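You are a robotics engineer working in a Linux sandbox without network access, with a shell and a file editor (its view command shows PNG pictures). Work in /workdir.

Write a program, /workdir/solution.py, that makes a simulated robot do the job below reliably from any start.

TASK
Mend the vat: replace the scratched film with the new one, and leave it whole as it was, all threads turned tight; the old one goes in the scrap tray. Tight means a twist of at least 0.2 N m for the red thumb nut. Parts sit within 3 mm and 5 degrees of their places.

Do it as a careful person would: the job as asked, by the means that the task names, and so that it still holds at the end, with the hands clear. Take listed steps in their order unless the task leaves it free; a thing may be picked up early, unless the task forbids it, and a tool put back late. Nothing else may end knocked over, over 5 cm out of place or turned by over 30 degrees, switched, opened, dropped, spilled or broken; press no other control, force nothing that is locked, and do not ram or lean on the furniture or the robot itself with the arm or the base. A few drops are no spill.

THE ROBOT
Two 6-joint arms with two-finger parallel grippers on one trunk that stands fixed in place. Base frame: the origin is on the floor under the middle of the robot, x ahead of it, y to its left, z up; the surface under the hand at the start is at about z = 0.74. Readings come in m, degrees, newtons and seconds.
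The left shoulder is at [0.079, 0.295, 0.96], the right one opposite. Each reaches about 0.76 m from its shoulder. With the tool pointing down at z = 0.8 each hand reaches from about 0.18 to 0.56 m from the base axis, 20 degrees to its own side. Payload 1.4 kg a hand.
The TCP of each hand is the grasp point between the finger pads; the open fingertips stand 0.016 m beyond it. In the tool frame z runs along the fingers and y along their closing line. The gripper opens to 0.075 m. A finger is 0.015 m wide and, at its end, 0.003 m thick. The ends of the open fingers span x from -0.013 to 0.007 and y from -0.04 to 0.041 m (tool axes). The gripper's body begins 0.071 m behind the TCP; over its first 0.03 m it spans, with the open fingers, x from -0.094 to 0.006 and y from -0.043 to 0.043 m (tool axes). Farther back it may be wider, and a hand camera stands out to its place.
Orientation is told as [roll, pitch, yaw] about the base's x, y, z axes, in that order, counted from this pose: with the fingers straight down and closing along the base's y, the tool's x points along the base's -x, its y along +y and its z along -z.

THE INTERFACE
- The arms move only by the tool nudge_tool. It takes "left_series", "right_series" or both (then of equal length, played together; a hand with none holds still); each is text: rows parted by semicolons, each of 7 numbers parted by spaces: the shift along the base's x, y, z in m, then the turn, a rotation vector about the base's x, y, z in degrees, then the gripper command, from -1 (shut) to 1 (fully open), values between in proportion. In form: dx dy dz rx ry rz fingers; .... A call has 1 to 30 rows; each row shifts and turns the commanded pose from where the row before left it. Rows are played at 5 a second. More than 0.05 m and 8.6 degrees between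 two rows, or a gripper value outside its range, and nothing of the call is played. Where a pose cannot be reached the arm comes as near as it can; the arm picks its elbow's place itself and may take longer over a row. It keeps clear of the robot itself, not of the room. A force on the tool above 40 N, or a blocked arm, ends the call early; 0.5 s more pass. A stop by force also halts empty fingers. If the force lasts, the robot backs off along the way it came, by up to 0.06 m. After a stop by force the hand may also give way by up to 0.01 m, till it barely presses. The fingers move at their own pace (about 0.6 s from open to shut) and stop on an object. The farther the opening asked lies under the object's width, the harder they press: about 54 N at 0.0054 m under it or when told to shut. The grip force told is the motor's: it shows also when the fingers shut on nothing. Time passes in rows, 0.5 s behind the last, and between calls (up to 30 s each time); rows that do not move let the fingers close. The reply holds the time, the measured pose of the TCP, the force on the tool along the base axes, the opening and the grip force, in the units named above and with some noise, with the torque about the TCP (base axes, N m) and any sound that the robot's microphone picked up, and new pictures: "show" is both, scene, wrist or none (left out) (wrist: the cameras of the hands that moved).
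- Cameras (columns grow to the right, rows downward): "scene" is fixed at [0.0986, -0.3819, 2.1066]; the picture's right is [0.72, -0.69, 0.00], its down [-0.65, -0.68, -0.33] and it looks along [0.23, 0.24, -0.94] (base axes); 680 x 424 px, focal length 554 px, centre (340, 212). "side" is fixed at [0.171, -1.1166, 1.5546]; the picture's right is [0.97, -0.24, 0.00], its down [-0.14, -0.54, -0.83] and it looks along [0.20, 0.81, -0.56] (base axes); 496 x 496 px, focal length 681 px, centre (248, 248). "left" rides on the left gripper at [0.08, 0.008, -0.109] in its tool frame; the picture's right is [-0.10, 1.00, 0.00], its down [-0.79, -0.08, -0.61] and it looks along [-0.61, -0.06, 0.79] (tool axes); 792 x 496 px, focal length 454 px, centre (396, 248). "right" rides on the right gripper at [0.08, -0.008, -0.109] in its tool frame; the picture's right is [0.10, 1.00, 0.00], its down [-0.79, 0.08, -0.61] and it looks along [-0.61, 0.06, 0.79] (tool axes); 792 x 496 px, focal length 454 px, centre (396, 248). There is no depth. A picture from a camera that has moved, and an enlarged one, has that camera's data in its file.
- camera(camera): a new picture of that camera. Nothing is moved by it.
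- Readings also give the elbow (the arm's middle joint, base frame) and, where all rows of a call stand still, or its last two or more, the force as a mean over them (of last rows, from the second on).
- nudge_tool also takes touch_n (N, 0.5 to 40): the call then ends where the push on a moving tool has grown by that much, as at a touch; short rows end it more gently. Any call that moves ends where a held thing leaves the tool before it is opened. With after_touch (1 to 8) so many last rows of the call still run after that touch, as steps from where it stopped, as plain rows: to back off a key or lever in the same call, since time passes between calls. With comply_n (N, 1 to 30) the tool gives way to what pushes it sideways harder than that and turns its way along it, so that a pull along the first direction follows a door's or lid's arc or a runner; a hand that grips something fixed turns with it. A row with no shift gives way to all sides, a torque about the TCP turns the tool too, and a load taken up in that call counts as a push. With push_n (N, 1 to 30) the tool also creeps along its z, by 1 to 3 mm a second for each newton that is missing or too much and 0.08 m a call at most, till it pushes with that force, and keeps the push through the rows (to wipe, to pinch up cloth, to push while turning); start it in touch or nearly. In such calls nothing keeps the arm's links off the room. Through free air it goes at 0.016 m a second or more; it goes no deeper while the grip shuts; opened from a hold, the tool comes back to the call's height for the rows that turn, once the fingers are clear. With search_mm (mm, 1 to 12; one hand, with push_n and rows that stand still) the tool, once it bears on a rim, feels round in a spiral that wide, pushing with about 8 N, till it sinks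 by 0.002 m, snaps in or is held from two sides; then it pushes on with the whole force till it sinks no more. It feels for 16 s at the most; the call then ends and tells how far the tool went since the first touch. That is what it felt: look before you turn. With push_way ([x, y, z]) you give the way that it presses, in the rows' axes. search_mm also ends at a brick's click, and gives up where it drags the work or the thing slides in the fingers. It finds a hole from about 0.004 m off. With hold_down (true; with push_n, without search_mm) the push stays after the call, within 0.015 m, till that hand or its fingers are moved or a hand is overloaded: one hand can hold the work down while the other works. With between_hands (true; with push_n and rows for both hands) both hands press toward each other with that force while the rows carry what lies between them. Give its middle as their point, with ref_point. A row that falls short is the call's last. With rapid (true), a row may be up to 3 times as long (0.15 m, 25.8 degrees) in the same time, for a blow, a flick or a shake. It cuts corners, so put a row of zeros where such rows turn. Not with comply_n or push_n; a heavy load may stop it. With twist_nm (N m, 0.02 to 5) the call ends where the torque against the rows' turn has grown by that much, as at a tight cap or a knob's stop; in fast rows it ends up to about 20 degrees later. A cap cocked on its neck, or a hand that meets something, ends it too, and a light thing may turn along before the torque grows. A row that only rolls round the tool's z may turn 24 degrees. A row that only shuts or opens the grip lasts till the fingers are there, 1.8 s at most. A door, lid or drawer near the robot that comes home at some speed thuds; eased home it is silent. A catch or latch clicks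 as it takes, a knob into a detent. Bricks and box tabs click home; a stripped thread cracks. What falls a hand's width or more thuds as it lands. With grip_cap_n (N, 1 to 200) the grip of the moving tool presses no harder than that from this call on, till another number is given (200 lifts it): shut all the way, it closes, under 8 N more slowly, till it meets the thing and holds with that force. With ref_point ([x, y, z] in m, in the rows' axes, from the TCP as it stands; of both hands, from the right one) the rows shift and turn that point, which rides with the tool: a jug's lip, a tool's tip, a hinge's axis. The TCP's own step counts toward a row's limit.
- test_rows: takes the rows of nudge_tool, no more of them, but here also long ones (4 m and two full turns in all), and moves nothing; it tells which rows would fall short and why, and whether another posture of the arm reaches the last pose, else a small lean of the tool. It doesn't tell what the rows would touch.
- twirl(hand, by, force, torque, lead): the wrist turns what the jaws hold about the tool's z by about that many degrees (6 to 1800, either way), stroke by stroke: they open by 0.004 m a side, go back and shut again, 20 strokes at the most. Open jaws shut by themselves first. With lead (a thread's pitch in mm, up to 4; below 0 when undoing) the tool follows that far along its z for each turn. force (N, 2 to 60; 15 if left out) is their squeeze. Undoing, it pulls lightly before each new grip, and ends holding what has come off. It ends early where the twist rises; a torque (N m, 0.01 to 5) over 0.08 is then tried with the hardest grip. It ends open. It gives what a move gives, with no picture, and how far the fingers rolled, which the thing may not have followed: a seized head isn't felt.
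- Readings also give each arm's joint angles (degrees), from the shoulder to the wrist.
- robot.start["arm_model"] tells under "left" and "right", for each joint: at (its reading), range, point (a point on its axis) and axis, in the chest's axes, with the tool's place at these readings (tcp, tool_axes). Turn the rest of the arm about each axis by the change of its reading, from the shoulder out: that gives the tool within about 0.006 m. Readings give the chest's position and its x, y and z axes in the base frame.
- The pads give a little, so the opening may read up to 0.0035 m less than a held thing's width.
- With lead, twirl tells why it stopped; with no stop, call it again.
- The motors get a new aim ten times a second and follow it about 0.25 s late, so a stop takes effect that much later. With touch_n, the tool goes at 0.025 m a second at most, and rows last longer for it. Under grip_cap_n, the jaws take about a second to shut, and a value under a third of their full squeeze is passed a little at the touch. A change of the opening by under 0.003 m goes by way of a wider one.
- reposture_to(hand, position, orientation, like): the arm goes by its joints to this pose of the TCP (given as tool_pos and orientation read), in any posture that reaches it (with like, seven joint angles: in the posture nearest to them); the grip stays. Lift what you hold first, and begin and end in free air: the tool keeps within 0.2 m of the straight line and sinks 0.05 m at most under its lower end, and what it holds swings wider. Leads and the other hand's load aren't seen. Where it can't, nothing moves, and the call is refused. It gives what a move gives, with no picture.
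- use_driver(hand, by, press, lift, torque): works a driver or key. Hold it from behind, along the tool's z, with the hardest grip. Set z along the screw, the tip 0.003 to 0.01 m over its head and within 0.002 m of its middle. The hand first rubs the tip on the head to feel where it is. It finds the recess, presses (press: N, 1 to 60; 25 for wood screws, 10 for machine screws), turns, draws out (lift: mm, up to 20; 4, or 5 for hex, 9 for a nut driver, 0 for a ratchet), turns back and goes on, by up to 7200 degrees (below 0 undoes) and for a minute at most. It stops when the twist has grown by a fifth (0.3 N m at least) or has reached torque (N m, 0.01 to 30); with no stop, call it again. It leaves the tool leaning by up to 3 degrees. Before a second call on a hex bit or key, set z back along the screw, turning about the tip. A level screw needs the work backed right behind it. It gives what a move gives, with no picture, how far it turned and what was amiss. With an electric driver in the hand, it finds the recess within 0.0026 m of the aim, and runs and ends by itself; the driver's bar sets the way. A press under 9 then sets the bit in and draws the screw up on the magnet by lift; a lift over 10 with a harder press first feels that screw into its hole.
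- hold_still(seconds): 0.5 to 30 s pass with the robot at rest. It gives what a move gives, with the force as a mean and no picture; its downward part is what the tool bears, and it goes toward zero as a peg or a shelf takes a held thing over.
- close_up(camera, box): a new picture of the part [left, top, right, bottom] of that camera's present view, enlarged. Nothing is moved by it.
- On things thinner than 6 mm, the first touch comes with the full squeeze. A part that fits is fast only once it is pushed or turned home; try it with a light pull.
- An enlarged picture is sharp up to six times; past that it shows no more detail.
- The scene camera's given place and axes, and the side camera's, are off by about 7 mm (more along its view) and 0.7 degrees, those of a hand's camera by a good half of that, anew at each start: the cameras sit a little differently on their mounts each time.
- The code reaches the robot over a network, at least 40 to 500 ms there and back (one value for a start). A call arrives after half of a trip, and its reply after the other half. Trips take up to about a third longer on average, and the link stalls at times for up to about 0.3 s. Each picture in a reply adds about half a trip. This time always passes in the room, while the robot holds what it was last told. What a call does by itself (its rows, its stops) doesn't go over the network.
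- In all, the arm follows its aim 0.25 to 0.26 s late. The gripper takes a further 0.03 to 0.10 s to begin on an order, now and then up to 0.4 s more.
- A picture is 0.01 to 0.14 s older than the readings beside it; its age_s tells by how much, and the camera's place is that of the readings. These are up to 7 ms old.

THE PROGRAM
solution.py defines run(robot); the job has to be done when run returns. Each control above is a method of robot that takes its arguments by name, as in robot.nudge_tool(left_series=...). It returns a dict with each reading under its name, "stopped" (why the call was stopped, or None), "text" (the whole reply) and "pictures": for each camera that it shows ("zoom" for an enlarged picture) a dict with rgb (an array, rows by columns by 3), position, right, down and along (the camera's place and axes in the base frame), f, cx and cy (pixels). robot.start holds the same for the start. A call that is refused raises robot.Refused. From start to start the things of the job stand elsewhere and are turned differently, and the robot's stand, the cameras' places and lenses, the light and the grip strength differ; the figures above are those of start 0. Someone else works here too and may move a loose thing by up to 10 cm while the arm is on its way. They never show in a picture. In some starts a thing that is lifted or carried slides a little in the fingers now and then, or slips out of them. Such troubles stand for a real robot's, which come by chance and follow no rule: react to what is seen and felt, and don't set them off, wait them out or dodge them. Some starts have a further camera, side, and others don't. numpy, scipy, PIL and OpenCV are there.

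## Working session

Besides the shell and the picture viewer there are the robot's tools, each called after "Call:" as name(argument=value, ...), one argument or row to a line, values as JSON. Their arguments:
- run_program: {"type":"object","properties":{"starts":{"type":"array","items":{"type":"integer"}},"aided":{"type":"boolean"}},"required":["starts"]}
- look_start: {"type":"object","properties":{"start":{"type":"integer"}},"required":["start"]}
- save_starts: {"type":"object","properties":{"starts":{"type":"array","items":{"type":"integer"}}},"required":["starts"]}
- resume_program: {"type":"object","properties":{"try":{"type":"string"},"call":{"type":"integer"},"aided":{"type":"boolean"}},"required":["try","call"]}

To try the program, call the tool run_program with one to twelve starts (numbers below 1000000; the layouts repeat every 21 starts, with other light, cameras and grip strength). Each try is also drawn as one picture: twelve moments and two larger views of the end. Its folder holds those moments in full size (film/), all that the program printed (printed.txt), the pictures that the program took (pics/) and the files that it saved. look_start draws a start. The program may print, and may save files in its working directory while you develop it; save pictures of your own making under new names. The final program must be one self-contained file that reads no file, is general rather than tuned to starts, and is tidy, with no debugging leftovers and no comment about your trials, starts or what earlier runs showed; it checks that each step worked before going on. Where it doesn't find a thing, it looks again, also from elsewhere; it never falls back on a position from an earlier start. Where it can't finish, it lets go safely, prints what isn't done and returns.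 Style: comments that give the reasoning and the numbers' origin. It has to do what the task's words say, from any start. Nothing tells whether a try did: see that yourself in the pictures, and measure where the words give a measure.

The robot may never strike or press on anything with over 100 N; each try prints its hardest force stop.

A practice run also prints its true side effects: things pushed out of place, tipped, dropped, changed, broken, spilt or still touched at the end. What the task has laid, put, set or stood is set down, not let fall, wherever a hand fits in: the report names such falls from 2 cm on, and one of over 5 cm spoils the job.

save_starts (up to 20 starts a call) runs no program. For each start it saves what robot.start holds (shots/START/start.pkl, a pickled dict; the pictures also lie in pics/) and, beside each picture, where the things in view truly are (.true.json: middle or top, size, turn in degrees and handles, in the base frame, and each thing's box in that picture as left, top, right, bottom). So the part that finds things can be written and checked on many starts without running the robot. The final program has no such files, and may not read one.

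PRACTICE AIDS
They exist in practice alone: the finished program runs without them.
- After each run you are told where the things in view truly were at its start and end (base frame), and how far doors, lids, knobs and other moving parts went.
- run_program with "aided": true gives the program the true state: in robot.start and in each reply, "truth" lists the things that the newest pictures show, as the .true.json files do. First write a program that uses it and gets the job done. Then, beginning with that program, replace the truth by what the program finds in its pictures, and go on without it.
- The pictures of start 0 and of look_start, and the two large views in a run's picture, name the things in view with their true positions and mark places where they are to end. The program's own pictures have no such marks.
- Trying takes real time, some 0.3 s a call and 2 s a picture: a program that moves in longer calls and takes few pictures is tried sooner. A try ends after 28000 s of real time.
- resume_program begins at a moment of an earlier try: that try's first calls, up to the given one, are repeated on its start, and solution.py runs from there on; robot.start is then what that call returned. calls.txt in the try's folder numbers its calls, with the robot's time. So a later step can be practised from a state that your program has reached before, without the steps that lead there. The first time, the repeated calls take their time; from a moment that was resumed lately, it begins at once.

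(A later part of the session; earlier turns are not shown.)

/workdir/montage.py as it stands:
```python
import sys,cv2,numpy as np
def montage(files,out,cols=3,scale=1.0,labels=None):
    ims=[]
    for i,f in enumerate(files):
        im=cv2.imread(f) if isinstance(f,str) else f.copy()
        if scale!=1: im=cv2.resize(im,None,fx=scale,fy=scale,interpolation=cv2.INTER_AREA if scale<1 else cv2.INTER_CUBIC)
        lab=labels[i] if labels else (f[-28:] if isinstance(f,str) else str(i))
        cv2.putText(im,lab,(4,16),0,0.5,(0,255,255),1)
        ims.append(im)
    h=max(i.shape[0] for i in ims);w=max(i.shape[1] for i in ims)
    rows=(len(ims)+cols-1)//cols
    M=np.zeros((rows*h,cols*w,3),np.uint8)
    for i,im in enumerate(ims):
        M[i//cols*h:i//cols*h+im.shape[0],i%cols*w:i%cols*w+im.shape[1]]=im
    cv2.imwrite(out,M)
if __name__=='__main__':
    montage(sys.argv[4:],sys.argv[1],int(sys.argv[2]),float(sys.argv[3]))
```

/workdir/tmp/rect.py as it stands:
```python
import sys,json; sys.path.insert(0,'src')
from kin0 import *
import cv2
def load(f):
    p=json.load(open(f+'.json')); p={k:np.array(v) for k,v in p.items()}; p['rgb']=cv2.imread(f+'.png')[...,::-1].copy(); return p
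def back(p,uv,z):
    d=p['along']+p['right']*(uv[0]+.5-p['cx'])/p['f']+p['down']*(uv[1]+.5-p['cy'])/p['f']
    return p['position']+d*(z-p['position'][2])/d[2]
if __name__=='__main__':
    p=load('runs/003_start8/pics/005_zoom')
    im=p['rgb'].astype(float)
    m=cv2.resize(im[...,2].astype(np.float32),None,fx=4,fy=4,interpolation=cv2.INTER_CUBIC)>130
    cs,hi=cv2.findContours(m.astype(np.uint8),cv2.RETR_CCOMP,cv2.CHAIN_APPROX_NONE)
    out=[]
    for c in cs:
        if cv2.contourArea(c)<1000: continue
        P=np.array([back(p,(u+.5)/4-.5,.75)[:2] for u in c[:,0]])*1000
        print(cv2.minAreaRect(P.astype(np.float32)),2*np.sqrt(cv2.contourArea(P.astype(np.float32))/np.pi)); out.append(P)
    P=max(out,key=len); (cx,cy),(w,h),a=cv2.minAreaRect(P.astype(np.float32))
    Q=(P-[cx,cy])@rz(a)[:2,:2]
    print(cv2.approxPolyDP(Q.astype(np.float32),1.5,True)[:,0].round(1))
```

View /workdir/tmp/m1.jpg

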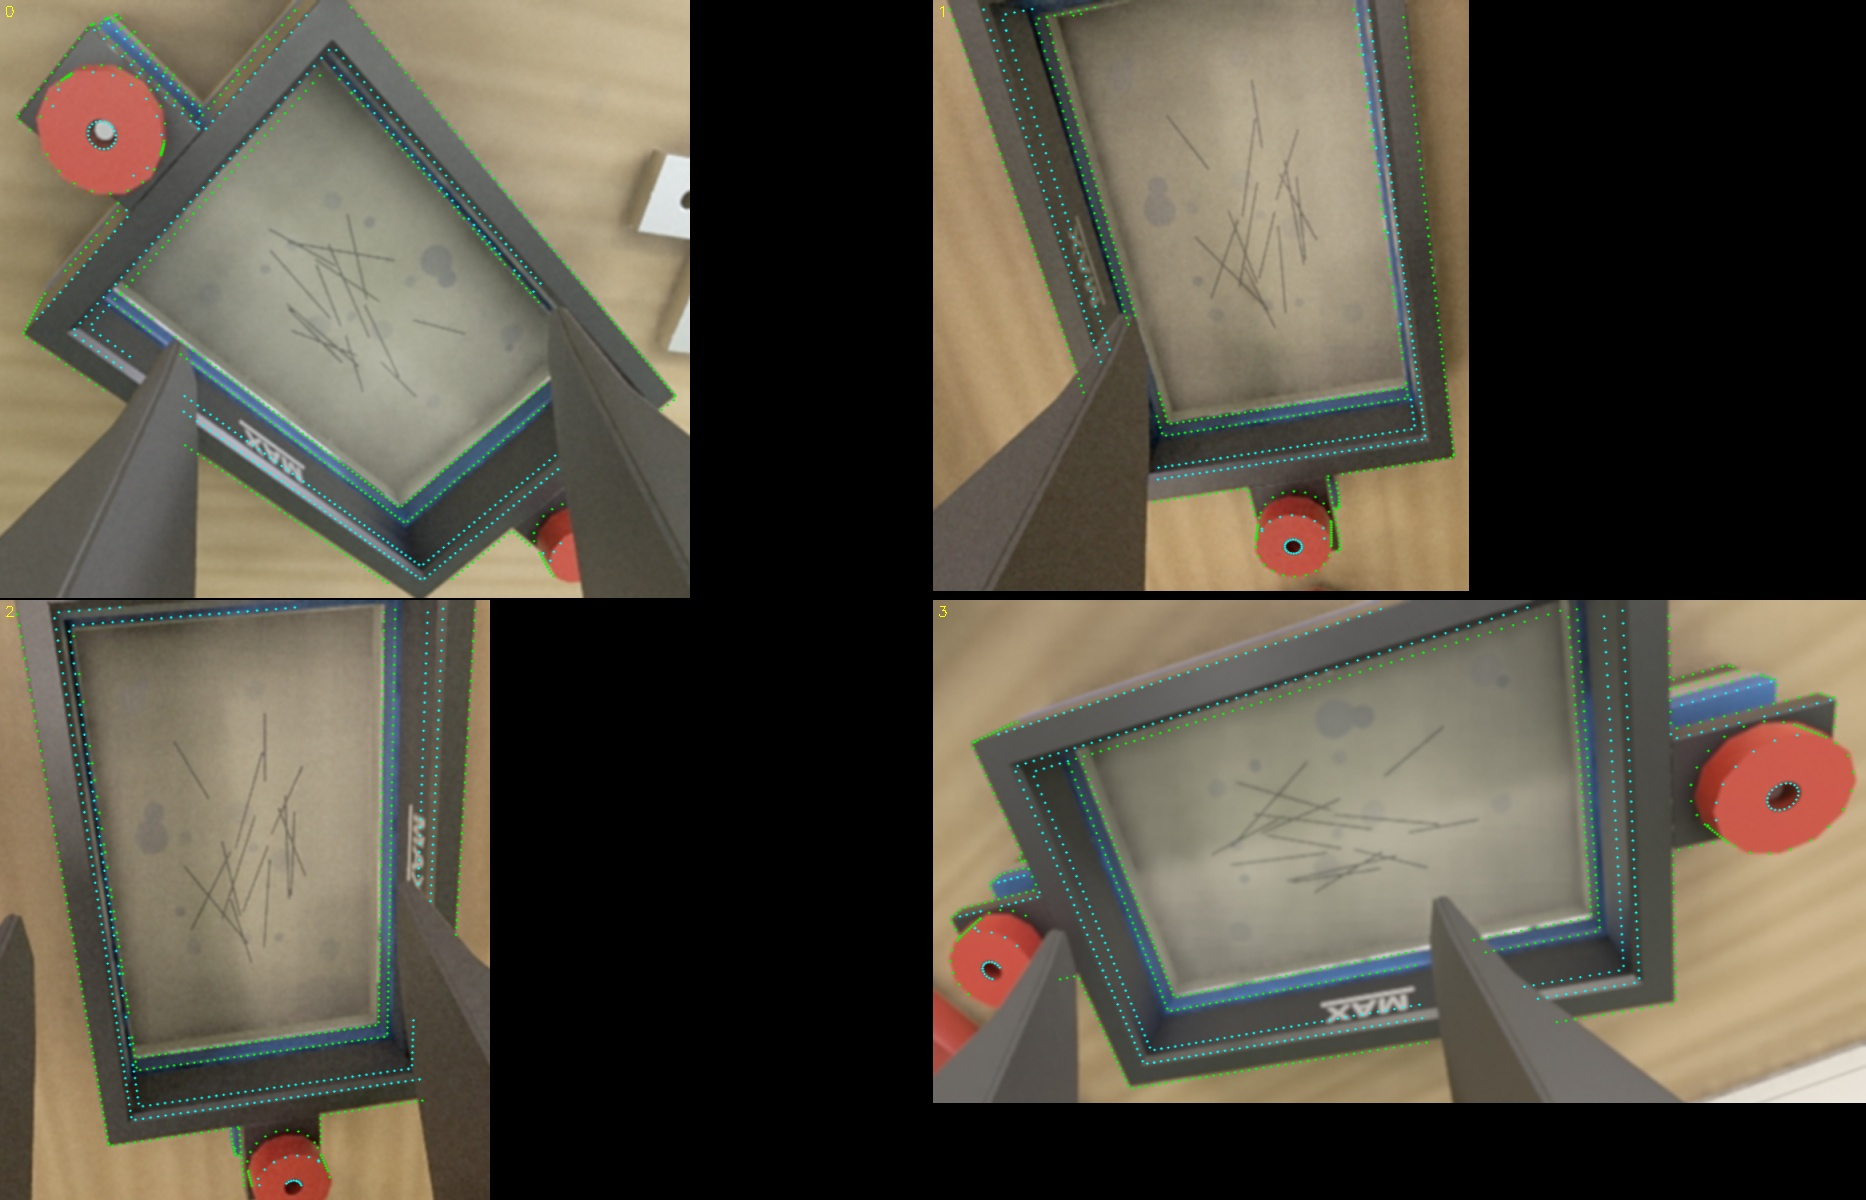

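```bash
cd /workdir && ls -la . src tmp runs
```

```text
.:
total 52
drwxr-xr-x  8 agent agent 4096 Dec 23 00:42 .
drwxr-xr-x 22 root  root  4096 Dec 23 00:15 ..
-rw-r--r--  1 agent agent 1836 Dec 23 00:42 dev.py
-rw-r--r--  1 agent agent  837 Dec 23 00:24 montage.py
drwxr-xr-x  2 agent agent 4096 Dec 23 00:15 pics
drwxr-xr-x  9 agent agent 4096 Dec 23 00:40 runs
drwxr-xr-x 42 agent agent 4096 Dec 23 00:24 shots
-rw-r--r--  1 agent agent 5399 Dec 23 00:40 solution.py
drwxr-xr-x  2 agent agent 4096 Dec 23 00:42 src
drwxr-xr-x  3 agent agent 4096 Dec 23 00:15 start0
drwxr-xr-x  2 agent agent 4096 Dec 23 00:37 tmp

runs:
total 36
drwxr-xr-x 9 agent agent 4096 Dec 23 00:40 .
drwxr-xr-x 8 agent agent 4096 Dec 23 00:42 ..
drwxr-xr-x 4 agent agent 4096 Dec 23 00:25 003_start8
drwxr-xr-x 4 agent agent 4096 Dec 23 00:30 004_start8
drwxr-xr-x 4 agent agent 4096 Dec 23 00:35 005_start12
drwxr-xr-x 4 agent agent 4096 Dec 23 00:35 005_start14
drwxr-xr-x 4 agent agent 4096 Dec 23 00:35 005_start19
drwxr-xr-x 4 agent agent 4096 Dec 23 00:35 005_start9
drwxr-xr-x 4 agent agent 4096 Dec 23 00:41 006_start8

src:
total 48
drwxr-xr-x 2 agent agent  4096 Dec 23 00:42 .
drwxr-xr-x 8 agent agent  4096 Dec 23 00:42 ..
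-rw-r--r-- 1 agent agent  2285 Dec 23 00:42 a_geom.py
-rw-r--r-- 1 agent agent  8073 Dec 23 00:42 b_shapes.py
-rw-r--r-- 1 agent agent 11918 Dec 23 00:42 c_vision.py
-rw-r--r-- 1 agent agent  2586 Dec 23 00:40 exp_base.py
-rw-r--r-- 1 agent agent  1934 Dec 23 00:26 kin0.py
-rw-r--r-- 1 agent agent  6771 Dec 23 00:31 vis0.py

tmp:
total 1224
drwxr-xr-x 2 agent agent   4096 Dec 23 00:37 .
drwxr-xr-x 8 agent agent   4096 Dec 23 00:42 ..
-rw-r--r-- 1 agent agent    726 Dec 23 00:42 a.py
-rw-r--r-- 1 agent agent   1738 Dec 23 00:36 b.py
-rw-r--r-- 1 agent agent   1840 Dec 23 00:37 c.py
-rw-r--r-- 1 agent agent   1079 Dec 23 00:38 d.py
-rw-r--r-- 1 agent agent    879 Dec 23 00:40 e.py
-rw-r--r-- 1 agent agent 392091 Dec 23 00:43 m1.jpg
-rw-r--r-- 1 agent agent  55439 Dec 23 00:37 m1.png
-rw-r--r-- 1 agent agent 660876 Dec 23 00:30 m2.jpg
-rw-r--r-- 1 agent agent  21538 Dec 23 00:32 obs.pkl
-rw-r--r-- 1 agent agent  17741 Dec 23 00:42 obs12.pkl
-rw-r--r-- 1 agent agent  17741 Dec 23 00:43 obs14.pkl
-rw-r--r-- 1 agent agent  17741 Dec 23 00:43 obs19.pkl
-rw-r--r-- 1 agent agent  17741 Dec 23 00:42 obs9.pkl
-rw-r--r-- 1 agent agent   1105 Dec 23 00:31 rect.py
```

```bash
cd /workdir && cat src/a_geom.py src/b_shapes.py src/c_vision.py dev.py
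```

```text
import itertools

import cv2
import numpy as np
from scipy.spatial.transform import Rotation

# ----------------------------------------------------------------------------
# Poses are 4 x 4 matrices; lengths are metres, named angles degrees.
# ----------------------------------------------------------------------------

MM = 0.001
DEG = np.pi / 180
norm = np.linalg.norm


def pose(axes=None, at=(0, 0, 0)):
    matrix = np.eye(4)
    if axes is not None:
        matrix[:3, :3] = axes
    matrix[:3, 3] = at
    return matrix


def shift(x=0.0, y=0.0, z=0.0):
    return pose(at=(x, y, z))


def turn(x=0.0, y=0.0, z=0.0):
    return stepped(np.array([0, 0, 0, x, y, z]) * DEG)


def stepped(step):
    """The pose made by a shift and a rotation vector (six numbers)."""
    return pose(cv2.Rodrigues(np.asarray(step[3:], float))[0], step[:3])


def rotation_vector(axes):
    return Rotation.from_matrix(axes[:3, :3]).as_rotvec()


def as_step(matrix):
    return np.r_[matrix[:3, 3], rotation_vector(matrix)]


def inverse(matrix):
    return pose(matrix[:3, :3].T, -matrix[:3, :3].T @ matrix[:3, 3])


def difference(goal, start):
    """Shift and rotation vector from one pose to another, in base axes."""
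    return np.r_[goal[:3, 3] - start[:3, 3], rotation_vector(goal[:3, :3] @ start[:3, :3].T)]


def advanced(start, step):
    """The counterpart of difference()."""
    return pose(stepped(step)[:3, :3] @ start[:3, :3], start[:3, 3] + step[:3])


def apply(matrix, points):
    return np.asarray(points, float) @ matrix[:3, :3].T + matrix[:3, 3]


def from_axes(x_axis, y_axis, z_axis, at):
    return pose(Rotation.from_matrix(np.c_[x_axis, y_axis, z_axis]).as_matrix(), at)


def yaw_of(matrix):
    return np.arctan2(matrix[1, 0], matrix[0, 0]) / DEG


def tilt_of(matrix):
    return np.arccos(np.clip(matrix[2, 2], -1, 1)) / DEG


def lying(x, y, yaw=0.0, z=None):
    """A level pose, on the table unless a height is given."""
    return shift(x, y, TABLE if z is None else z) @ turn(z=yaw)


def levelled(matrix, z=None):
    return lying(matrix[0, 3], matrix[1, 3], yaw_of(matrix), z)


def wrapped(angle, period=360.0):
    return (angle + period / 2) % period - period / 2


def ramp(value, low, high):
    return np.clip((value - low) / (high - low), 0, 1)


# ----------------------------------------------------------------------------
# Shapes. Sizes are measured in enlarged pictures. A part's origin is the middle
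# of its underside, its x runs through both holes.
# ----------------------------------------------------------------------------

TABLE = 0.74
HALF_LENGTH, HALF_WIDTH, BAR = 85 * MM, 60 * MM, 12 * MM
TAB_END, TAB_HALF = 118 * MM, 14 * MM
STUD_X, STUD_RADIUS, STUD_TOP, HOLE_RADIUS = 102 * MM, 3 * MM, 67 * MM, 4 * MM
PLATE, WALL, WALL_TAB = 10 * MM, 28 * MM, 8 * MM
NUT_RADIUS, NUT_HEIGHT = 13.2 * MM, 15 * MM
TRAY_HALF, TRAY_HEIGHT, TRAY_FLOOR = (140 * MM, 85 * MM), 25 * MM, 4 * MM
TIP = 16 * MM  # the fingertips stand this far beyond the TCP

# How a surface looks. The sides of steel mirror the table, so they count as PLAIN
# like the wood; nothing is concluded from edges that border on UNSURE.
PLAIN, DARK, BLUE, RED, STEEL, UNSURE = range(6)


def rectangle(half_x, half_y):
    return np.array([(half_x, half_y), (-half_x, half_y), (-half_x, -half_y), (half_x, -half_y)])


def circle(radius, x=0.0, corners=20):
    angle = np.arange(corners) * 2 * np.pi / corners
    return np.c_[x + radius * np.cos(angle), radius * np.sin(angle)]


def at_height(outline, *heights):
    return np.vstack([np.c_[outline, np.full(len(outline), z)] for z in heights])


def box_corners(low, high):
    return np.array(list(itertools.product(*zip(low, high))))


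class Shape:
    """What is needed to draw a thing and to find its edges in a picture."""

    def __init__(self, height):
        self.height = height
        self.solids = []               # (corners of a convex piece, look), in drawing order
        self.boxes = []                # (low, high): where the thing hides its own edges
        self.rounds = []               # (x, radius, bottom, top) of upright cylinders
        self.edges = np.zeros((0, 6))  # points along the edges, with their directions

    def add_line(self, corners, closed=False, spacing=2.5 * MM):
        corners = np.asarray(corners, float)
        ends = np.roll(corners, -1, 0) if closed else corners[1:]
        for start, end in zip(corners, ends):
            self.edges = np.vstack([self.edges, edge_points(start, end, spacing)])

    def add_cylinder(self, x, radius, bottom, top, look):
        self.solids.append((at_height(circle(radius, x), bottom, top), look))
        self.rounds.append((x, radius, bottom, top))
        self.add_line(at_height(circle(radius, x), top), closed=True)

    def seen_edges(self, eye):
        """The edge points that the thing itself leaves in sight of an eye."""
        points = [self.edges]
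        for x, radius, bottom, top in self.rounds:
            bearing = np.arctan2(eye[1], eye[0] - x)
            spread = np.arccos(min(1.0, radius / np.hypot(eye[0] - x, eye[1])))
            for angle in (bearing - spread, bearing + spread):
                side = [(x + radius * np.cos(angle), radius * np.sin(angle))]
                points.append(edge_points(*at_height(side, bottom, top), 1.5 * MM))
        points = np.vstack(points)
        if not self.boxes:
            return points
        low, high = np.array(self.boxes).transpose(1, 0, 2)
        ray = (eye - points[:, :3] + 1e-9)[:, None]
        first = (low + 0.2 * MM - points[:, None, :3]) / ray
        second = (high - 0.2 * MM - points[:, None, :3]) / ray
        enters, leaves = np.minimum(first, second).max(2), np.maximum(first, second).min(2)
        return points[~(leaves > np.maximum(enters, 0)).any(1)]


def edge_points(start, end, spacing):
    length = norm(end - start)
    count = max(1, int(length / spacing))
    share = (np.arange(count)[:, None] + 0.5) / count
    return np.c_[start + share * (end - start), np.tile((end - start) / length, (count, 1))]


def frame_shape(height, tab, side, top, bevel=0.0, sheet=False):
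    """A rectangular frame with a holed tab at either end."""
    shape = Shape(height)
    a, b = HALF_LENGTH, HALF_WIDTH
    quarter = np.array([(TAB_END, TAB_HALF), (a, TAB_HALF), (a, b)])
    half = np.vstack([quarter, quarter[::-1] * (-1, 1)])
    shape.add_line(at_height(np.vstack([half, -half]), height), closed=True)
    shape.add_line(at_height(rectangle(a, b), 0), closed=True)
    for widened, z in {(0.0, 0.0), (0.0, height - bevel), (bevel, height)}:
        shape.add_line(at_height(rectangle(a - BAR + widened, b - BAR + widened), z), closed=True)
    if sheet:
        shape.solids.append((at_height(rectangle(a, b), 0), PLAIN))
    tops = []
    for sign in (1, -1):
        mirror = np.array([sign, sign, 1])
        ear = np.array([(a, TAB_HALF), (TAB_END, TAB_HALF), (TAB_END, -TAB_HALF), (a, -TAB_HALF)])
        shape.add_line(at_height(ear * sign, height - tab))
        for corner, bottom in (((a, b), 0), ((a, -b), 0), (ear[1], height - tab), (ear[2], height - tab)):
            shape.add_line(at_height([corner], bottom, height) * mirror)
        for low, high, inset in (((-a, b - BAR, 0), (a, b, height), (0, bevel, 0)),
                                 ((a - BAR, -b, 0), (a, b, height), (bevel, 0, 0)),
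                                 ((a - MM, -TAB_HALF, height - tab), (TAB_END, TAB_HALF, height), (0, 0, 0))):
            narrow = box_corners(np.add(low, inset), high) * mirror
            wide = box_corners(low, np.subtract(high, (0, 0, sum(inset)))) * mirror
            shape.solids.append((np.vstack([narrow, wide]), side))
            shape.boxes += [(corners.min(0), corners.max(0)) for corners in (narrow, wide)]
            tops.append((narrow[1::2], top))
        hole = at_height(circle(HOLE_RADIUS, sign * STUD_X), height)
        tops.append((hole, side))
        shape.add_line(hole, closed=True)
    shape.solids += tops
    return shape


def nut_shape():
    shape = Shape(NUT_HEIGHT)
    shape.add_cylinder(0, NUT_RADIUS, 0, NUT_HEIGHT, RED)
    shape.add_line(at_height(circle(NUT_RADIUS), 0), closed=True)
    bore = at_height(circle(STUD_RADIUS), NUT_HEIGHT)
    shape.add_line(bore, closed=True)
    core = 0.7 * NUT_RADIUS
    shape.boxes.append(((-core, -core, 0), (core, core, NUT_HEIGHT)))
    return shape


def studs_shape(covered):
    """What stands out of the two studs above a stack of this height."""
    shape = Shape(STUD_TOP)
    for sign in (1, -1):
        shape.add_cylinder(sign * STUD_X, STUD_RADIUS, covered, STUD_TOP, UNSURE)
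    return shape


def tray_shape():
    shape = Shape(TRAY_HEIGHT)
    rim = at_height(rectangle(*TRAY_HALF), TRAY_HEIGHT)
    foot = at_height(rectangle(*np.subtract(TRAY_HALF, 3 * MM)), 2 * MM)
    shape.solids.append((np.vstack([rim, foot]), RED))
    shape.add_line(rim, closed=True)
    return shape


# A finger's cross sections in the tool frame, from the tip back, in mm:
# z, x of the edge that faces the camera, x of the sloping edge, inner face, outer face.
FINGER = np.array([(16, 6.5, -3, 0, 2), (-8, 6.5, -19, 0, 5.5), (-50, 6.5, -50, 0, 18), (-66, 6.5, -66, 0, 20)]) * MM


def hand_shape(opening):
    """The fingers and the gripper's body, in the tool frame."""
    shape = Shape(0)
    for sign in (1, -1):
        cuts = [np.array([(x, sign * (opening / 2 + y), z) for x in (front, back) for y in (inner, outer)])
                for z, front, back, inner, outer in FINGER]
        for index, look in enumerate((DARK, DARK, UNSURE)):
            shape.solids.append((np.vstack(cuts[index:index + 2]), look))
        shape.add_line([cuts[2][1], cuts[1][1], cuts[0][1]], spacing=MM)
        shape.add_line([cuts[0][1], cuts[0][0]], spacing=0.3 * MM)
        shape.add_line([cuts[0][0], cuts[0][2], cuts[1][2], cuts[2][2]], spacing=MM)
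    shape.solids.append((box_corners((-0.094, -0.06, -0.1), (0.008, 0.06, -0.054)), UNSURE))
    return shape


FILM = frame_shape(PLATE, PLATE, PLAIN, STEEL, sheet=True)
NUT = nut_shape()
SHAPES = {"base": frame_shape(PLATE, PLATE, DARK, DARK), "old film": FILM, "new film": FILM,
          "ring": frame_shape(PLATE, PLATE, BLUE, BLUE), "wall": frame_shape(WALL, WALL_TAB, DARK, DARK, 3 * MM),
          "left nut": NUT, "right nut": NUT, "tray": tray_shape()}


# ----------------------------------------------------------------------------
# Vision. A scene is a list of (shape, pose) from the bottom up, which is the order
# in which things cover each other for a camera above them.
# ----------------------------------------------------------------------------

class Camera:
    """A pinhole camera whose pose has the picture's right, down and view as its axes."""

    def __init__(self, place, focal, centre, size):
        self.place, self.focal, self.centre, self.size = place, focal, np.asarray(centre, float), size

    def pixels(self, points):
        local = apply(inverse(self.place), points)
        return local[..., :2] / np.maximum(local[..., 2:], MM) * self.focal + self.centre

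    def on_level(self, pixels, z):
        """Where the rays through these pixels meet the level z."""
        flat = (np.asarray(pixels, float) - self.centre) / self.focal
        rays = np.concatenate([flat, np.ones_like(flat[..., :1])], -1) @ self.place[:3, :3].T
        return self.place[:3, 3] + rays * (z - self.place[2, 3]) / rays[..., 2:]

    def draw(self, scene, scale=1):
        """A picture of the scene in which a pixel holds 8 * (number in the scene) + look."""
        canvas = np.zeros((self.size[1] * scale, self.size[0] * scale), np.uint8)
        to_camera, near = inverse(self.place), 10 * MM
        for number, (shape, place) in enumerate(scene, 1):
            for corners, look in shape.solids:
                local = apply(to_camera @ place, corners)
                front, behind = local[local[:, 2] > near], local[local[:, 2] <= near]
                if not len(front):
                    continue
                cuts = [a + (b - a) * (near - a[2]) / (b[2] - a[2]) for a in front for b in behind]
                local = np.vstack([front, *cuts])
                outline = (local[:, :2] / local[:, 2:] * self.focal + self.centre + 0.5) * scale - 0.5
                hull = cv2.convexHull(np.round(outline * 8).astype(np.int32))
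                cv2.fillConvexPoly(canvas, hull, 8 * number + look, shift=3)
        return canvas

    def from_above(self, middle, half, grain):
        """The camera turned to look straight down on a square round a point."""
        eye = self.place[:3, 3]
        side = int(2 * half / grain) | 1
        centre = side // 2 + np.array([eye[0] - middle[0], middle[1] - eye[1]]) / grain
        return Camera(pose(np.diag([1.0, -1.0, -1.0]), eye), (eye[2] - middle[2]) / grain, centre, (side, side))


class Picture(Camera):
    """A picture, with how much each pixel resembles each look."""

    WOOD = np.array([5.07, 4.91, 4.58], np.float32)  # log(colour + 8) of the table in neutral light

    def __init__(self, data):
        height, width = data["rgb"].shape[:2]
        place = from_axes(data["right"], data["down"], data["along"], data["position"])
        super().__init__(place, float(data["f"]), (data["cx"] - 0.5, data["cy"] - 0.5), (width, height))
        self.colour = cv2.GaussianBlur(np.asarray(data["rgb"], np.float32), (0, 0), 0.7)
        logs = np.log(self.colour + 8)
        # The table serves as a grey card against the camera's brightness and colour cast.
        sparse = logs[::4, ::4].reshape(-1, 3)
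        red, green, blue = sparse.T
        wood = (blue - red < -0.33) & (abs(red - green - 0.2) < 0.14) & (green > 4.35)
        if wood.mean() > 0.03:
            logs += self.WOOD - np.median(sparse[wood], 0)
        red, green, blue = np.moveaxis(logs, 2, 0)
        is_blue = ramp(blue - red, 0.1, 0.5)
        is_red = ramp(red - green, 0.35, 0.7)
        is_dark = ramp(self.WOOD[0] - red, 0.1, 0.9) * (1 - is_blue)
        is_steel = (ramp(blue - red, -0.42, -0.15) * ramp(blue - self.WOOD[2], -0.4, 0)
                    + ramp(blue - self.WOOD[2], -0.1, 0.7)) / 2 * (1 - is_blue)
        self.looks = np.dstack([is_dark, is_blue, is_red, is_steel])
        self.wood = ((abs(blue - red + 0.55) < 0.22) & (abs(red - green - 0.18) < 0.11)
                     & (red > self.WOOD[0] - 0.55))

    def covers(self, pixels, border=2):
        return ((pixels >= border) & (pixels <= np.subtract(self.size, 1 + border))).all(-1)


def sample(image, pixels, how=cv2.INTER_LINEAR):
    grid = pixels.astype(np.float32).reshape(len(pixels), -1, 2)
    values = cv2.remap(image, grid, None, how, borderMode=cv2.BORDER_REPLICATE)
    return values.reshape(pixels.shape[:-1] + image.shape[2:])


class Fit:
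    """A pose found in a picture. Support is the share of the expected edges that are
    there; spread is the covariance of a step in the thing's own axes."""

    def __init__(self, place, support=0.0, count=0, spread=None):
        self.place, self.support, self.count = place, support, count
        self.spread = np.eye(6) if spread is None else spread

    @property
    def merit(self):
        return self.support * self.count / (self.count + 30)


def moved(scene, group, place):
    """The scene with a group of its things moved as one, the first of them to a pose."""
    motion = place @ inverse(scene[group[0]][1])
    return [(shape, motion @ old if index in group else old) for index, (shape, old) in enumerate(scene)]


def expected_edges(picture, scene, group):
    """Edge points of the group that should show: places, pixels, normals, looks on both sides."""
    labels = picture.draw(scene, 2)
    found = []
    for index in group:
        shape, place = scene[index]
        edges = shape.seen_edges(apply(inverse(place), picture.place[:3, 3]))
        points = apply(place, edges[:, :3])
        pixels = picture.pixels(points)
        along = picture.pixels(apply(place, edges[:, :3] + 0.1 * MM * edges[:, 3:])) - pixels
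        normals = along[:, ::-1] * (-1, 1) / (norm(along, axis=1, keepdims=True) + 1e-9)
        beside = pixels[:, None] + np.array([-2.2, -1.0, 1.0, 2.2])[:, None] * normals[:, None]
        owners, looks = np.divmod(sample(labels, beside * 2 + 0.5, cv2.INTER_NEAREST), 8)
        # A border belongs to the upper of the two things that meet there.
        usable = ((owners[:, 1:3].max(1) == index + 1) & (looks != UNSURE).all(1) & picture.covers(pixels, 4)
                  & (looks[:, 0] == looks[:, 1]) & (looks[:, 2] == looks[:, 3]) & looks.any(1))
        found.append((points[usable], pixels[usable], normals[usable], looks[usable, 1:3]))
    above = labels // 8 > max(group) + 1
    return [np.concatenate(column) for column in zip(*found)] + [above.astype(np.uint8)]


def edge_candidates(picture, pixels, normals, looks, covered, reach):
    """Along each normal: the offsets of colour steps, and how well each suits the two looks."""
    offsets = np.arange(-reach - 2, reach + 2.1, 0.5)
    across = pixels[:, None] + offsets[:, None] * normals[:, None]
    band = across[:, :, None] + np.array([-1.5, 0, 1.5])[:, None] * (normals[:, ::-1] * (1, -1))[:, None, None]
    colour = sample(picture.colour, band).mean(2)
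    change = colour[:, 2:] - colour[:, :-2]
    slope = norm(change, axis=2)
    before, here, after = slope[:, 2:-4], slope[:, 3:-3], slope[:, 4:-2]
    hidden = sample(covered, across * 2 + 0.5, cv2.INTER_NEAREST) > 0
    peaks = (here > before) & (here >= after) & picture.covers(across[:, 4:-4]) & ~hidden[:, 8:] & ~hidden[:, :-8]
    exact = offsets[4:-4] + peaks * 0.25 * (before - after) / np.minimum(before - 2 * here + after, -1e-6)
    sharp = ramp(norm(change / (colour[:, 1:-1] + 25), axis=2)[:, 3:-3], 0.025, 0.11)
    wanted = np.eye(5)[looks[:, 1], 1:] - np.eye(5)[looks[:, 0], 1:]
    likeness = (sample(picture.looks, band).mean(2) * wanted[:, None]).sum(2)
    suits = ramp(likeness[:, 8:] - likeness[:, :-8], 0.05, 0.35)
    suits[looks[:, 0] == looks[:, 1]] = 0.5 if reach <= 2 else 0.0  # creases tell little: only close by
    return exact, peaks * sharp * suits


def refine(picture, scene, group, slack, reaches=(12, 7, 4, 2, 2), start=None):
    """Move a group of things till their edges lie on the picture's. Slack is how far
    (m and radians, in the first thing's axes) they may be from where the scene has them."""
    prior = scene[group[0]][1]
    place = prior if start is None else start
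    stiffness = np.diag(np.asarray(slack) ** -2.0)
    for reach in reaches:
        points, pixels, normals, looks, covered = expected_edges(picture, moved(scene, group, place), group)
        telling = looks[:, 0] != looks[:, 1]
        if telling.sum() < 8:
            return Fit(place)
        offsets, strength = edge_candidates(picture, pixels, normals, looks, covered, reach)
        own = apply(inverse(place), points)
        rows = np.arange(len(own))
        for width in np.maximum(reach * np.array([0.7, 0.6, 0.5, 0.4]), 0.8):
            in_camera = inverse(picture.place) @ place
            local = apply(in_camera, own)
            gone = ((picture.pixels(apply(place, own)) - pixels) * normals).sum(1)
            weights = strength * np.exp(-0.5 * ((offsets - gone[:, None]) / width) ** 2)
            best = weights.argmax(1)
            misses, weights = offsets[rows, best] - gone, weights[rows, best]
            pull = np.c_[normals, -(normals * local[:, :2]).sum(1) / local[:, 2]] * picture.focal / local[:, 2:]
            pull = pull @ in_camera[:3, :3]
            slopes = np.c_[pull, np.cross(own, pull)]
            weighted = slopes.T * weights / (2 * width) ** 2
            spread = np.linalg.inv(weighted @ slopes + stiffness)
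            place = place @ stepped(spread @ (weighted @ misses + stiffness @ as_step(inverse(place) @ prior)))
    return Fit(place, weights[telling].mean(), telling.sum(), spread)


def search(picture, scene, group, distance, turns, keep=3):
    """Likely poses of a group within some distance and turns of where the scene has it.
    The picture is redrawn as seen from above, where a shift on the table is a plain shift."""
    grain = 2 * MM
    place = scene[group[0]][1]
    things = [scene[index] for index in group]
    corners = np.vstack([apply(at, solid) for shape, at in things for solid, _ in shape.solids])
    middle = np.r_[place[:2, 3], corners[:, 2].mean()]
    size = norm(corners - middle, axis=1).max() + np.ptp(corners[:, 2])
    plan = picture.from_above(middle, size + distance, grain)
    grid = np.dstack(np.meshgrid(*map(np.arange, plan.size)))
    pixels = picture.pixels(plan.on_level(grid, middle[2]))
    covered = cv2.dilate(picture.draw(scene[max(group) + 1:]), np.ones((7, 7)))
    clear = (picture.covers(pixels) & (sample(covered, pixels, cv2.INTER_NEAREST) == 0)).astype(np.float32)
    looks = sample(picture.looks, pixels) * clear[..., None]
    around = cv2.GaussianBlur(looks, (0, 0), 6) / (cv2.GaussianBlur(clear, (0, 0), 6)[..., None] + 1e-3)
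    contrast = (looks - around) * clear[..., None]
    stencil = picture.from_above(middle, size, grain)
    found = []
    for angle in turns:
        turned = advanced(place, np.array([0, 0, 0, 0, 0, angle * DEG]))
        drawn = stencil.draw(moved(things, range(len(things)), turned)) % 8
        scores = cv2.matchTemplate(contrast, np.eye(8, dtype=np.float32)[drawn, 1:5], cv2.TM_CCORR)
        for _ in range(2):
            _, score, _, (column, row) = cv2.minMaxLoc(scores)
            cv2.circle(scores, (column, row), 6, float(scores.min()), -1)
            half = len(scores) // 2
            found.append((score, shift((column - half) * grain, (half - row) * grain) @ turned))
    return [candidate for _, candidate in sorted(found, key=lambda item: -item[0])[:keep]]


def slack_of(across, up, tilt, yaw):
    """Slack for refine(), from mm and degrees."""
    return np.array([across * MM, across * MM, up * MM, tilt * DEG, tilt * DEG, yaw * DEG])


def find(picture, scene, group, slack, distance, turns=(0,), keep=3):
    fits = [refine(picture, moved(scene, group, place), group, slack)
            for place in search(picture, scene, group, distance, turns, keep)]
    return max(fits, key=lambda fit: fit.merit)


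import glob,json,pickle,time,sys,os
for _f in sorted(glob.glob('/workdir/src/[a-z]_*.py')): exec(compile(open(_f).read(),_f,'exec'))
from montage import montage
np.set_printoptions(precision=2,suppress=True,linewidth=170)
def load(f):
    f=f[:-4] if f.endswith('.png') else f
    p=json.load(open(f+'.json')); p['rgb']=cv2.imread(f+'.png')[...,::-1].copy(); return p
def overlay(pic,scene,group,place=None,K=2,im=None,col=(0,255,0),crop=False):
    if im is None: im=cv2.resize((255*(pic.colour[...,::-1]/255.)**.7).astype('uint8'),None,fx=K,fy=K,interpolation=cv2.INTER_CUBIC)
    if place is not None: scene=moved(scene,group,place)
    _,uv,_,lk,_=expected_edges(pic,scene,group)
    for u,l in zip(uv,lk): cv2.circle(im,tuple(np.round(((u+.5)*K-.5)*8).astype(int)),8,col if l[0]!=l[1] else (255,255,0),-1,cv2.LINE_AA,3)
    if crop and len(uv):
        a=np.maximum(uv.min(0)*K-20,0).astype(int);b=(uv.max(0)*K+20).astype(int); im=im[a[1]:b[1],a[0]:b[0]]
    return im
def vat_scene(O):
    return [(SHAPES['base'],O),(FILM,O@shift(z=.01)),(SHAPES['ring'],O@shift(z=.02)),(SHAPES['wall'],O@shift(z=.03)),(NUT,O@shift(.102,0,.058)),(NUT,O@shift(-.102,0,.058))]
def truth(st):
    t=json.load(open(f'/workdir/shots/{st%21}/pics/000_scene.true.json'))['things']
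    n=[np.array(x['centre']) for x in t if x['name']=='red thumb nut']; c=(n[0]+n[1])/2
    f=[x for x in t if x['name']=='new film'][0]; tr=[x for x in t if x['name']=='scrap tray' and 'top' in x][0]
    return {'base':lying(c[0],c[1],np.degrees(np.arctan2(*(n[1]-n[0])[1::-1]))),'new film':lying(*f['centre'][:2],f['yaw']),'tray':lying(*tr['top'][:2],tr['yaw'])}
MNT={'left':from_axes([-.0975,.99523,0],[-.7870,-.0771,-.61215],[-.6092,-.0597,.79075],[.08,.0079,-.109]),'right':from_axes([.0975,.99523,0],[-.7870,.0771,-.61215],[-.6092,.0597,.79075],[.08,-.0079,-.109])}
```

```bash
cd /workdir && cat src/kin0.py src/exp_base.py; cat tmp/b.py
```

```text
import numpy as np, pickle, time
from scipy.spatial.transform import Rotation as Rot
DOWN=np.diag([-1.,1.,-1.])
def rotv(v): return Rot.from_rotvec(v).as_matrix()
def logr(R): return Rot.from_matrix(R).as_rotvec()
def rz(d): return rotv([0,0,np.radians(d)])
def ry(d): return rotv([0,np.radians(d),0])
def rx(d): return rotv([np.radians(d),0,0])
def pose(R=None,p=(0,0,0)):
    T=np.eye(4)
    if R is not None: T[:3,:3]=R
    T[:3,3]=p; return T
def inv(T): return pose(T[:3,:3].T,-T[:3,:3].T@T[:3,3])
def read_pose(r,h): return pose(Rot.from_euler('xyz',r[h+'_orientation'],degrees=True).as_matrix()@DOWN,r[h+'_tool_pos'])
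J=[0,1,3,4,5,6]
class Arm:
    def __init__(s,start,h):
        m=start['arm_model'][h]; c=np.array(start['chest position'])
        s.at=np.radians(np.array(m['at'])[J]); s.rng=np.radians(np.array(m['range'])[J])
        s.pt=np.array(m['point'])[J]+c; s.ax=np.array(m['axis'])[J]; s.ax/=np.linalg.norm(s.ax,axis=1)[:,None]
        s.T0=pose(Rot.from_matrix(np.array(m['tool_axes']).T).as_matrix(),np.array(m['tcp'])+c)
    def fk(s,q,jac=False):
        T=np.eye(4); A=[];P=[]
        Rs=Rot.from_rotvec(s.ax*(q-s.at)[:,None]).as_matrix()
        for i in range(6):
            A.append(T[:3,:3]@s.ax[i]);P.append(T[:3,:3]@s.pt[i]+T[:3,3])
            T=T@pose(Rs[i],s.pt[i]-Rs[i]@s.pt[i])
        T=T@s.T0
        if not jac: return T
        A=np.array(A);P=np.array(P)
        return T,np.vstack([np.cross(A,T[:3,3]-P).T,A.T])
    def ik(s,T,q=None):
        q=s.at.copy() if q is None else q.copy()
        W=np.array([1,1,1,.2,.2,.2])
        for i in range(60):
            F,Jm=s.fk(q,True)
            e=np.r_[T[:3,3]-F[:3,3],logr(T[:3,:3]@F[:3,:3].T)]*W
            if np.linalg.norm(e)<1e-5: break
            Jw=Jm*W[:,None]
            d=np.linalg.solve(Jw.T@Jw+1e-5*np.eye(6),Jw.T@e)
            q=np.clip(q+d*min(1,.4/np.abs(d).max()),s.rng[:,0],s.rng[:,1])
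        return q,np.linalg.norm(e)
np.set_printoptions(precision=4,suppress=True,linewidth=170)
LOGF=open("out.txt","w")
def print(*a): LOGF.write(" ".join(str(x) for x in a)+"\n"); LOGF.flush()
def proj(p,X):
    d=np.array(X)-p['position']; z=d@p['along']
    return p['cx']+p['f']*(d@p['right'])/z, p['cy']+p['f']*(d@p['down'])/z
class Rig:
    def __init__(s,robot):
        s.robot=robot; s.r=robot.start; s.log=[]; s.n=0
        s.cmd={h:read_pose(s.r,h) for h in ('left','right')}; s.g={h:(1. if s.r[h+'_finger_force']<2 else -1.) for h in ('left','right')}
        s.pics=dict(robot.start.get('pictures',{}))
    def call(s,name,**k):
        r=getattr(s.robot,name)(**k); s.n+=1
        if 'left_tool_pos' in r: s.r=r
        s.pics.update(r.get('pictures',{}))
        s.log.append((s.n,name,k,{a:b for a,b in r.items() if a!='pictures'},{h:s.cmd[h].copy() for h in s.cmd}))
        pickle.dump(s.log,open('log.pkl','wb'))
        return r
    def rows(s,h,T,g,step=.03,ang=7,n=None):
        d=T[:3,3]-s.cmd[h][:3,3]; w=np.degrees(logr(T[:3,:3]@s.cmd[h][:3,:3].T))
        n=n or max(1,int(np.ceil(max(np.linalg.norm(d)/step,np.linalg.norm(w)/ang))))
        return [np.r_[d/n,w/n,g]]*n
    def go(s,h,T=None,g=None,step=.03,ang=7,still=2,say=True,**k):
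        if g is not None: s.g[h]=g
        if T is None: T=s.cmd[h]
        rows=s.rows(h,T,s.g[h],step,ang)+[np.r_[np.zeros(6),s.g[h]]]*still
        s.cmd[h]=T.copy()
        while rows:
            kk=dict(k)
            if len(rows)>30: kk.pop('show',None)
            r=s.call('nudge_tool',**{h+'_series':';'.join(' '.join('%.6f'%x for x in a) for a in rows[:30])},**kk); rows=rows[30:]
            if r['stopped']: break
        if say: s.say(h)
        return r
    def say(s,h):
        r=s.r; M=read_pose(r,h); T=s.cmd[h]
        print(s.n,h[0],'t',r['t'],'p',M[:3,3],'err',np.round((M[:3,3]-T[:3,3])*1000,1),np.round(np.degrees(logr(M[:3,:3]@T[:3,:3].T)),1),'F',r[h+'_wrist_force'],r[h+'_ft_torque'],'o',r[h+'_opening'],r[h+'_finger_force'],r['stopped'] or '',[k+':'+str(v) for k,v in r.items() if not k.startswith(('left_','right_','chest','left joints','right joints')) and k not in ('text','t','stopped','truth','pictures')] or '')
    def zoom(s,cam,X,w):
        p=s.pics[cam]; H,W=p['rgb'].shape[:2]
        u,v=proj(p,X) if len(X)==3 else X; hh=w*H/W
        u=np.clip(u,w,W-w); v=np.clip(v,hh,H-hh)
        return s.call('close_up',camera=cam,box=[int(u-w),int(v-hh),int(u+w),int(v+hh)])
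def thing(r,name,i=0):
    t=r['truth']; t=t['things'] if isinstance(t,dict) else t
    return [x for x in t if x['name']==name and 'centre' in x][i]
import sys,glob; sys.path[:0]=['src','tmp','.']
from rect import *
exec(open('src/vis0.py').read())
from scipy.optimize import least_squares
np.set_printoptions(precision=2,suppress=True,linewidth=170)
MNT=pose(Rot.from_matrix([[-0.0975,-0.7870,-0.6092],[0.99523,-0.0771,-0.0597],[0,-0.61215,0.79075]]).as_matrix(),[.08,.0079,-.109])
def grav(L,q):
    T,Jm=L.fk(q,True); c=T@[-.0445,0,-.13,1]
    return Jm[2]+np.cross(Jm[3:].T,c[:3]-T[:3,3])[:,2]
for st in (9,12,14,19):
    s=pickle.load(open(f'shots/{st}/start.pkl','rb')); L=Arm(s,'left')
    OBS=[o for o in pickle.load(open(f'tmp/obs{st}.pkl','rb')) if o[-1]>.42]
    Q=[L.ik(o[2]@inv(MNT))[0] for o in OBS]
    G=[grav(L,q) for q in Q]; qm=np.mean(Q,0)
    def res(x,raw=False):
        out=[]
        for o,q,g in zip(OBS,Q,G):
            T=L.fk(q+x[:6]+x[18:24]*g+x[24:30]*(q-qm))@step_pose(MNT,x[6:12])
            O=step_pose(o[5],x[12:18]); D=T@o[3]
            out.append(np.r_[(D[:3,3]-O[:3,3])*1000,np.degrees(logr(D[:3,:3]@O[:3,:3].T))])
        out=np.array(out)
        if raw: return out
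        return np.r_[(out/[.5,.5,.5,.15,.15,.15]).ravel(),x/S]
    for name,gs,cs,os_,gn in (('off',1e-6,1,1,1e-6),('grav',.1,1,1,1e-6),('grav+cam',.1,10,1,1e-6),('grav+obj',.1,1,20,1e-6),('all',.1,10,20,.02)):
        S=np.r_[[.05]*6,np.repeat([.004,.007],3)*cs,np.array([.0005,.0005,.0003,.0005,.0005,.005])*os_,[gs]*6,[gn]*6]
        r=least_squares(res,np.zeros(30),x_scale=S,loss='soft_l1',f_scale=2); x=r.x
        print(st,name,'%.0f'%r.cost,res(x,True).std(0))
        if name in('grav+obj','all'): print('   q',np.degrees(x[:6]),'cam',x[6:9]*1000,np.degrees(x[9:12]),'obj',OBS[0][5][:3,:3]@x[12:15]*1000,np.degrees(x[15:18]),'g',np.degrees(x[18:24]),'gain%',x[24:]*100)
```

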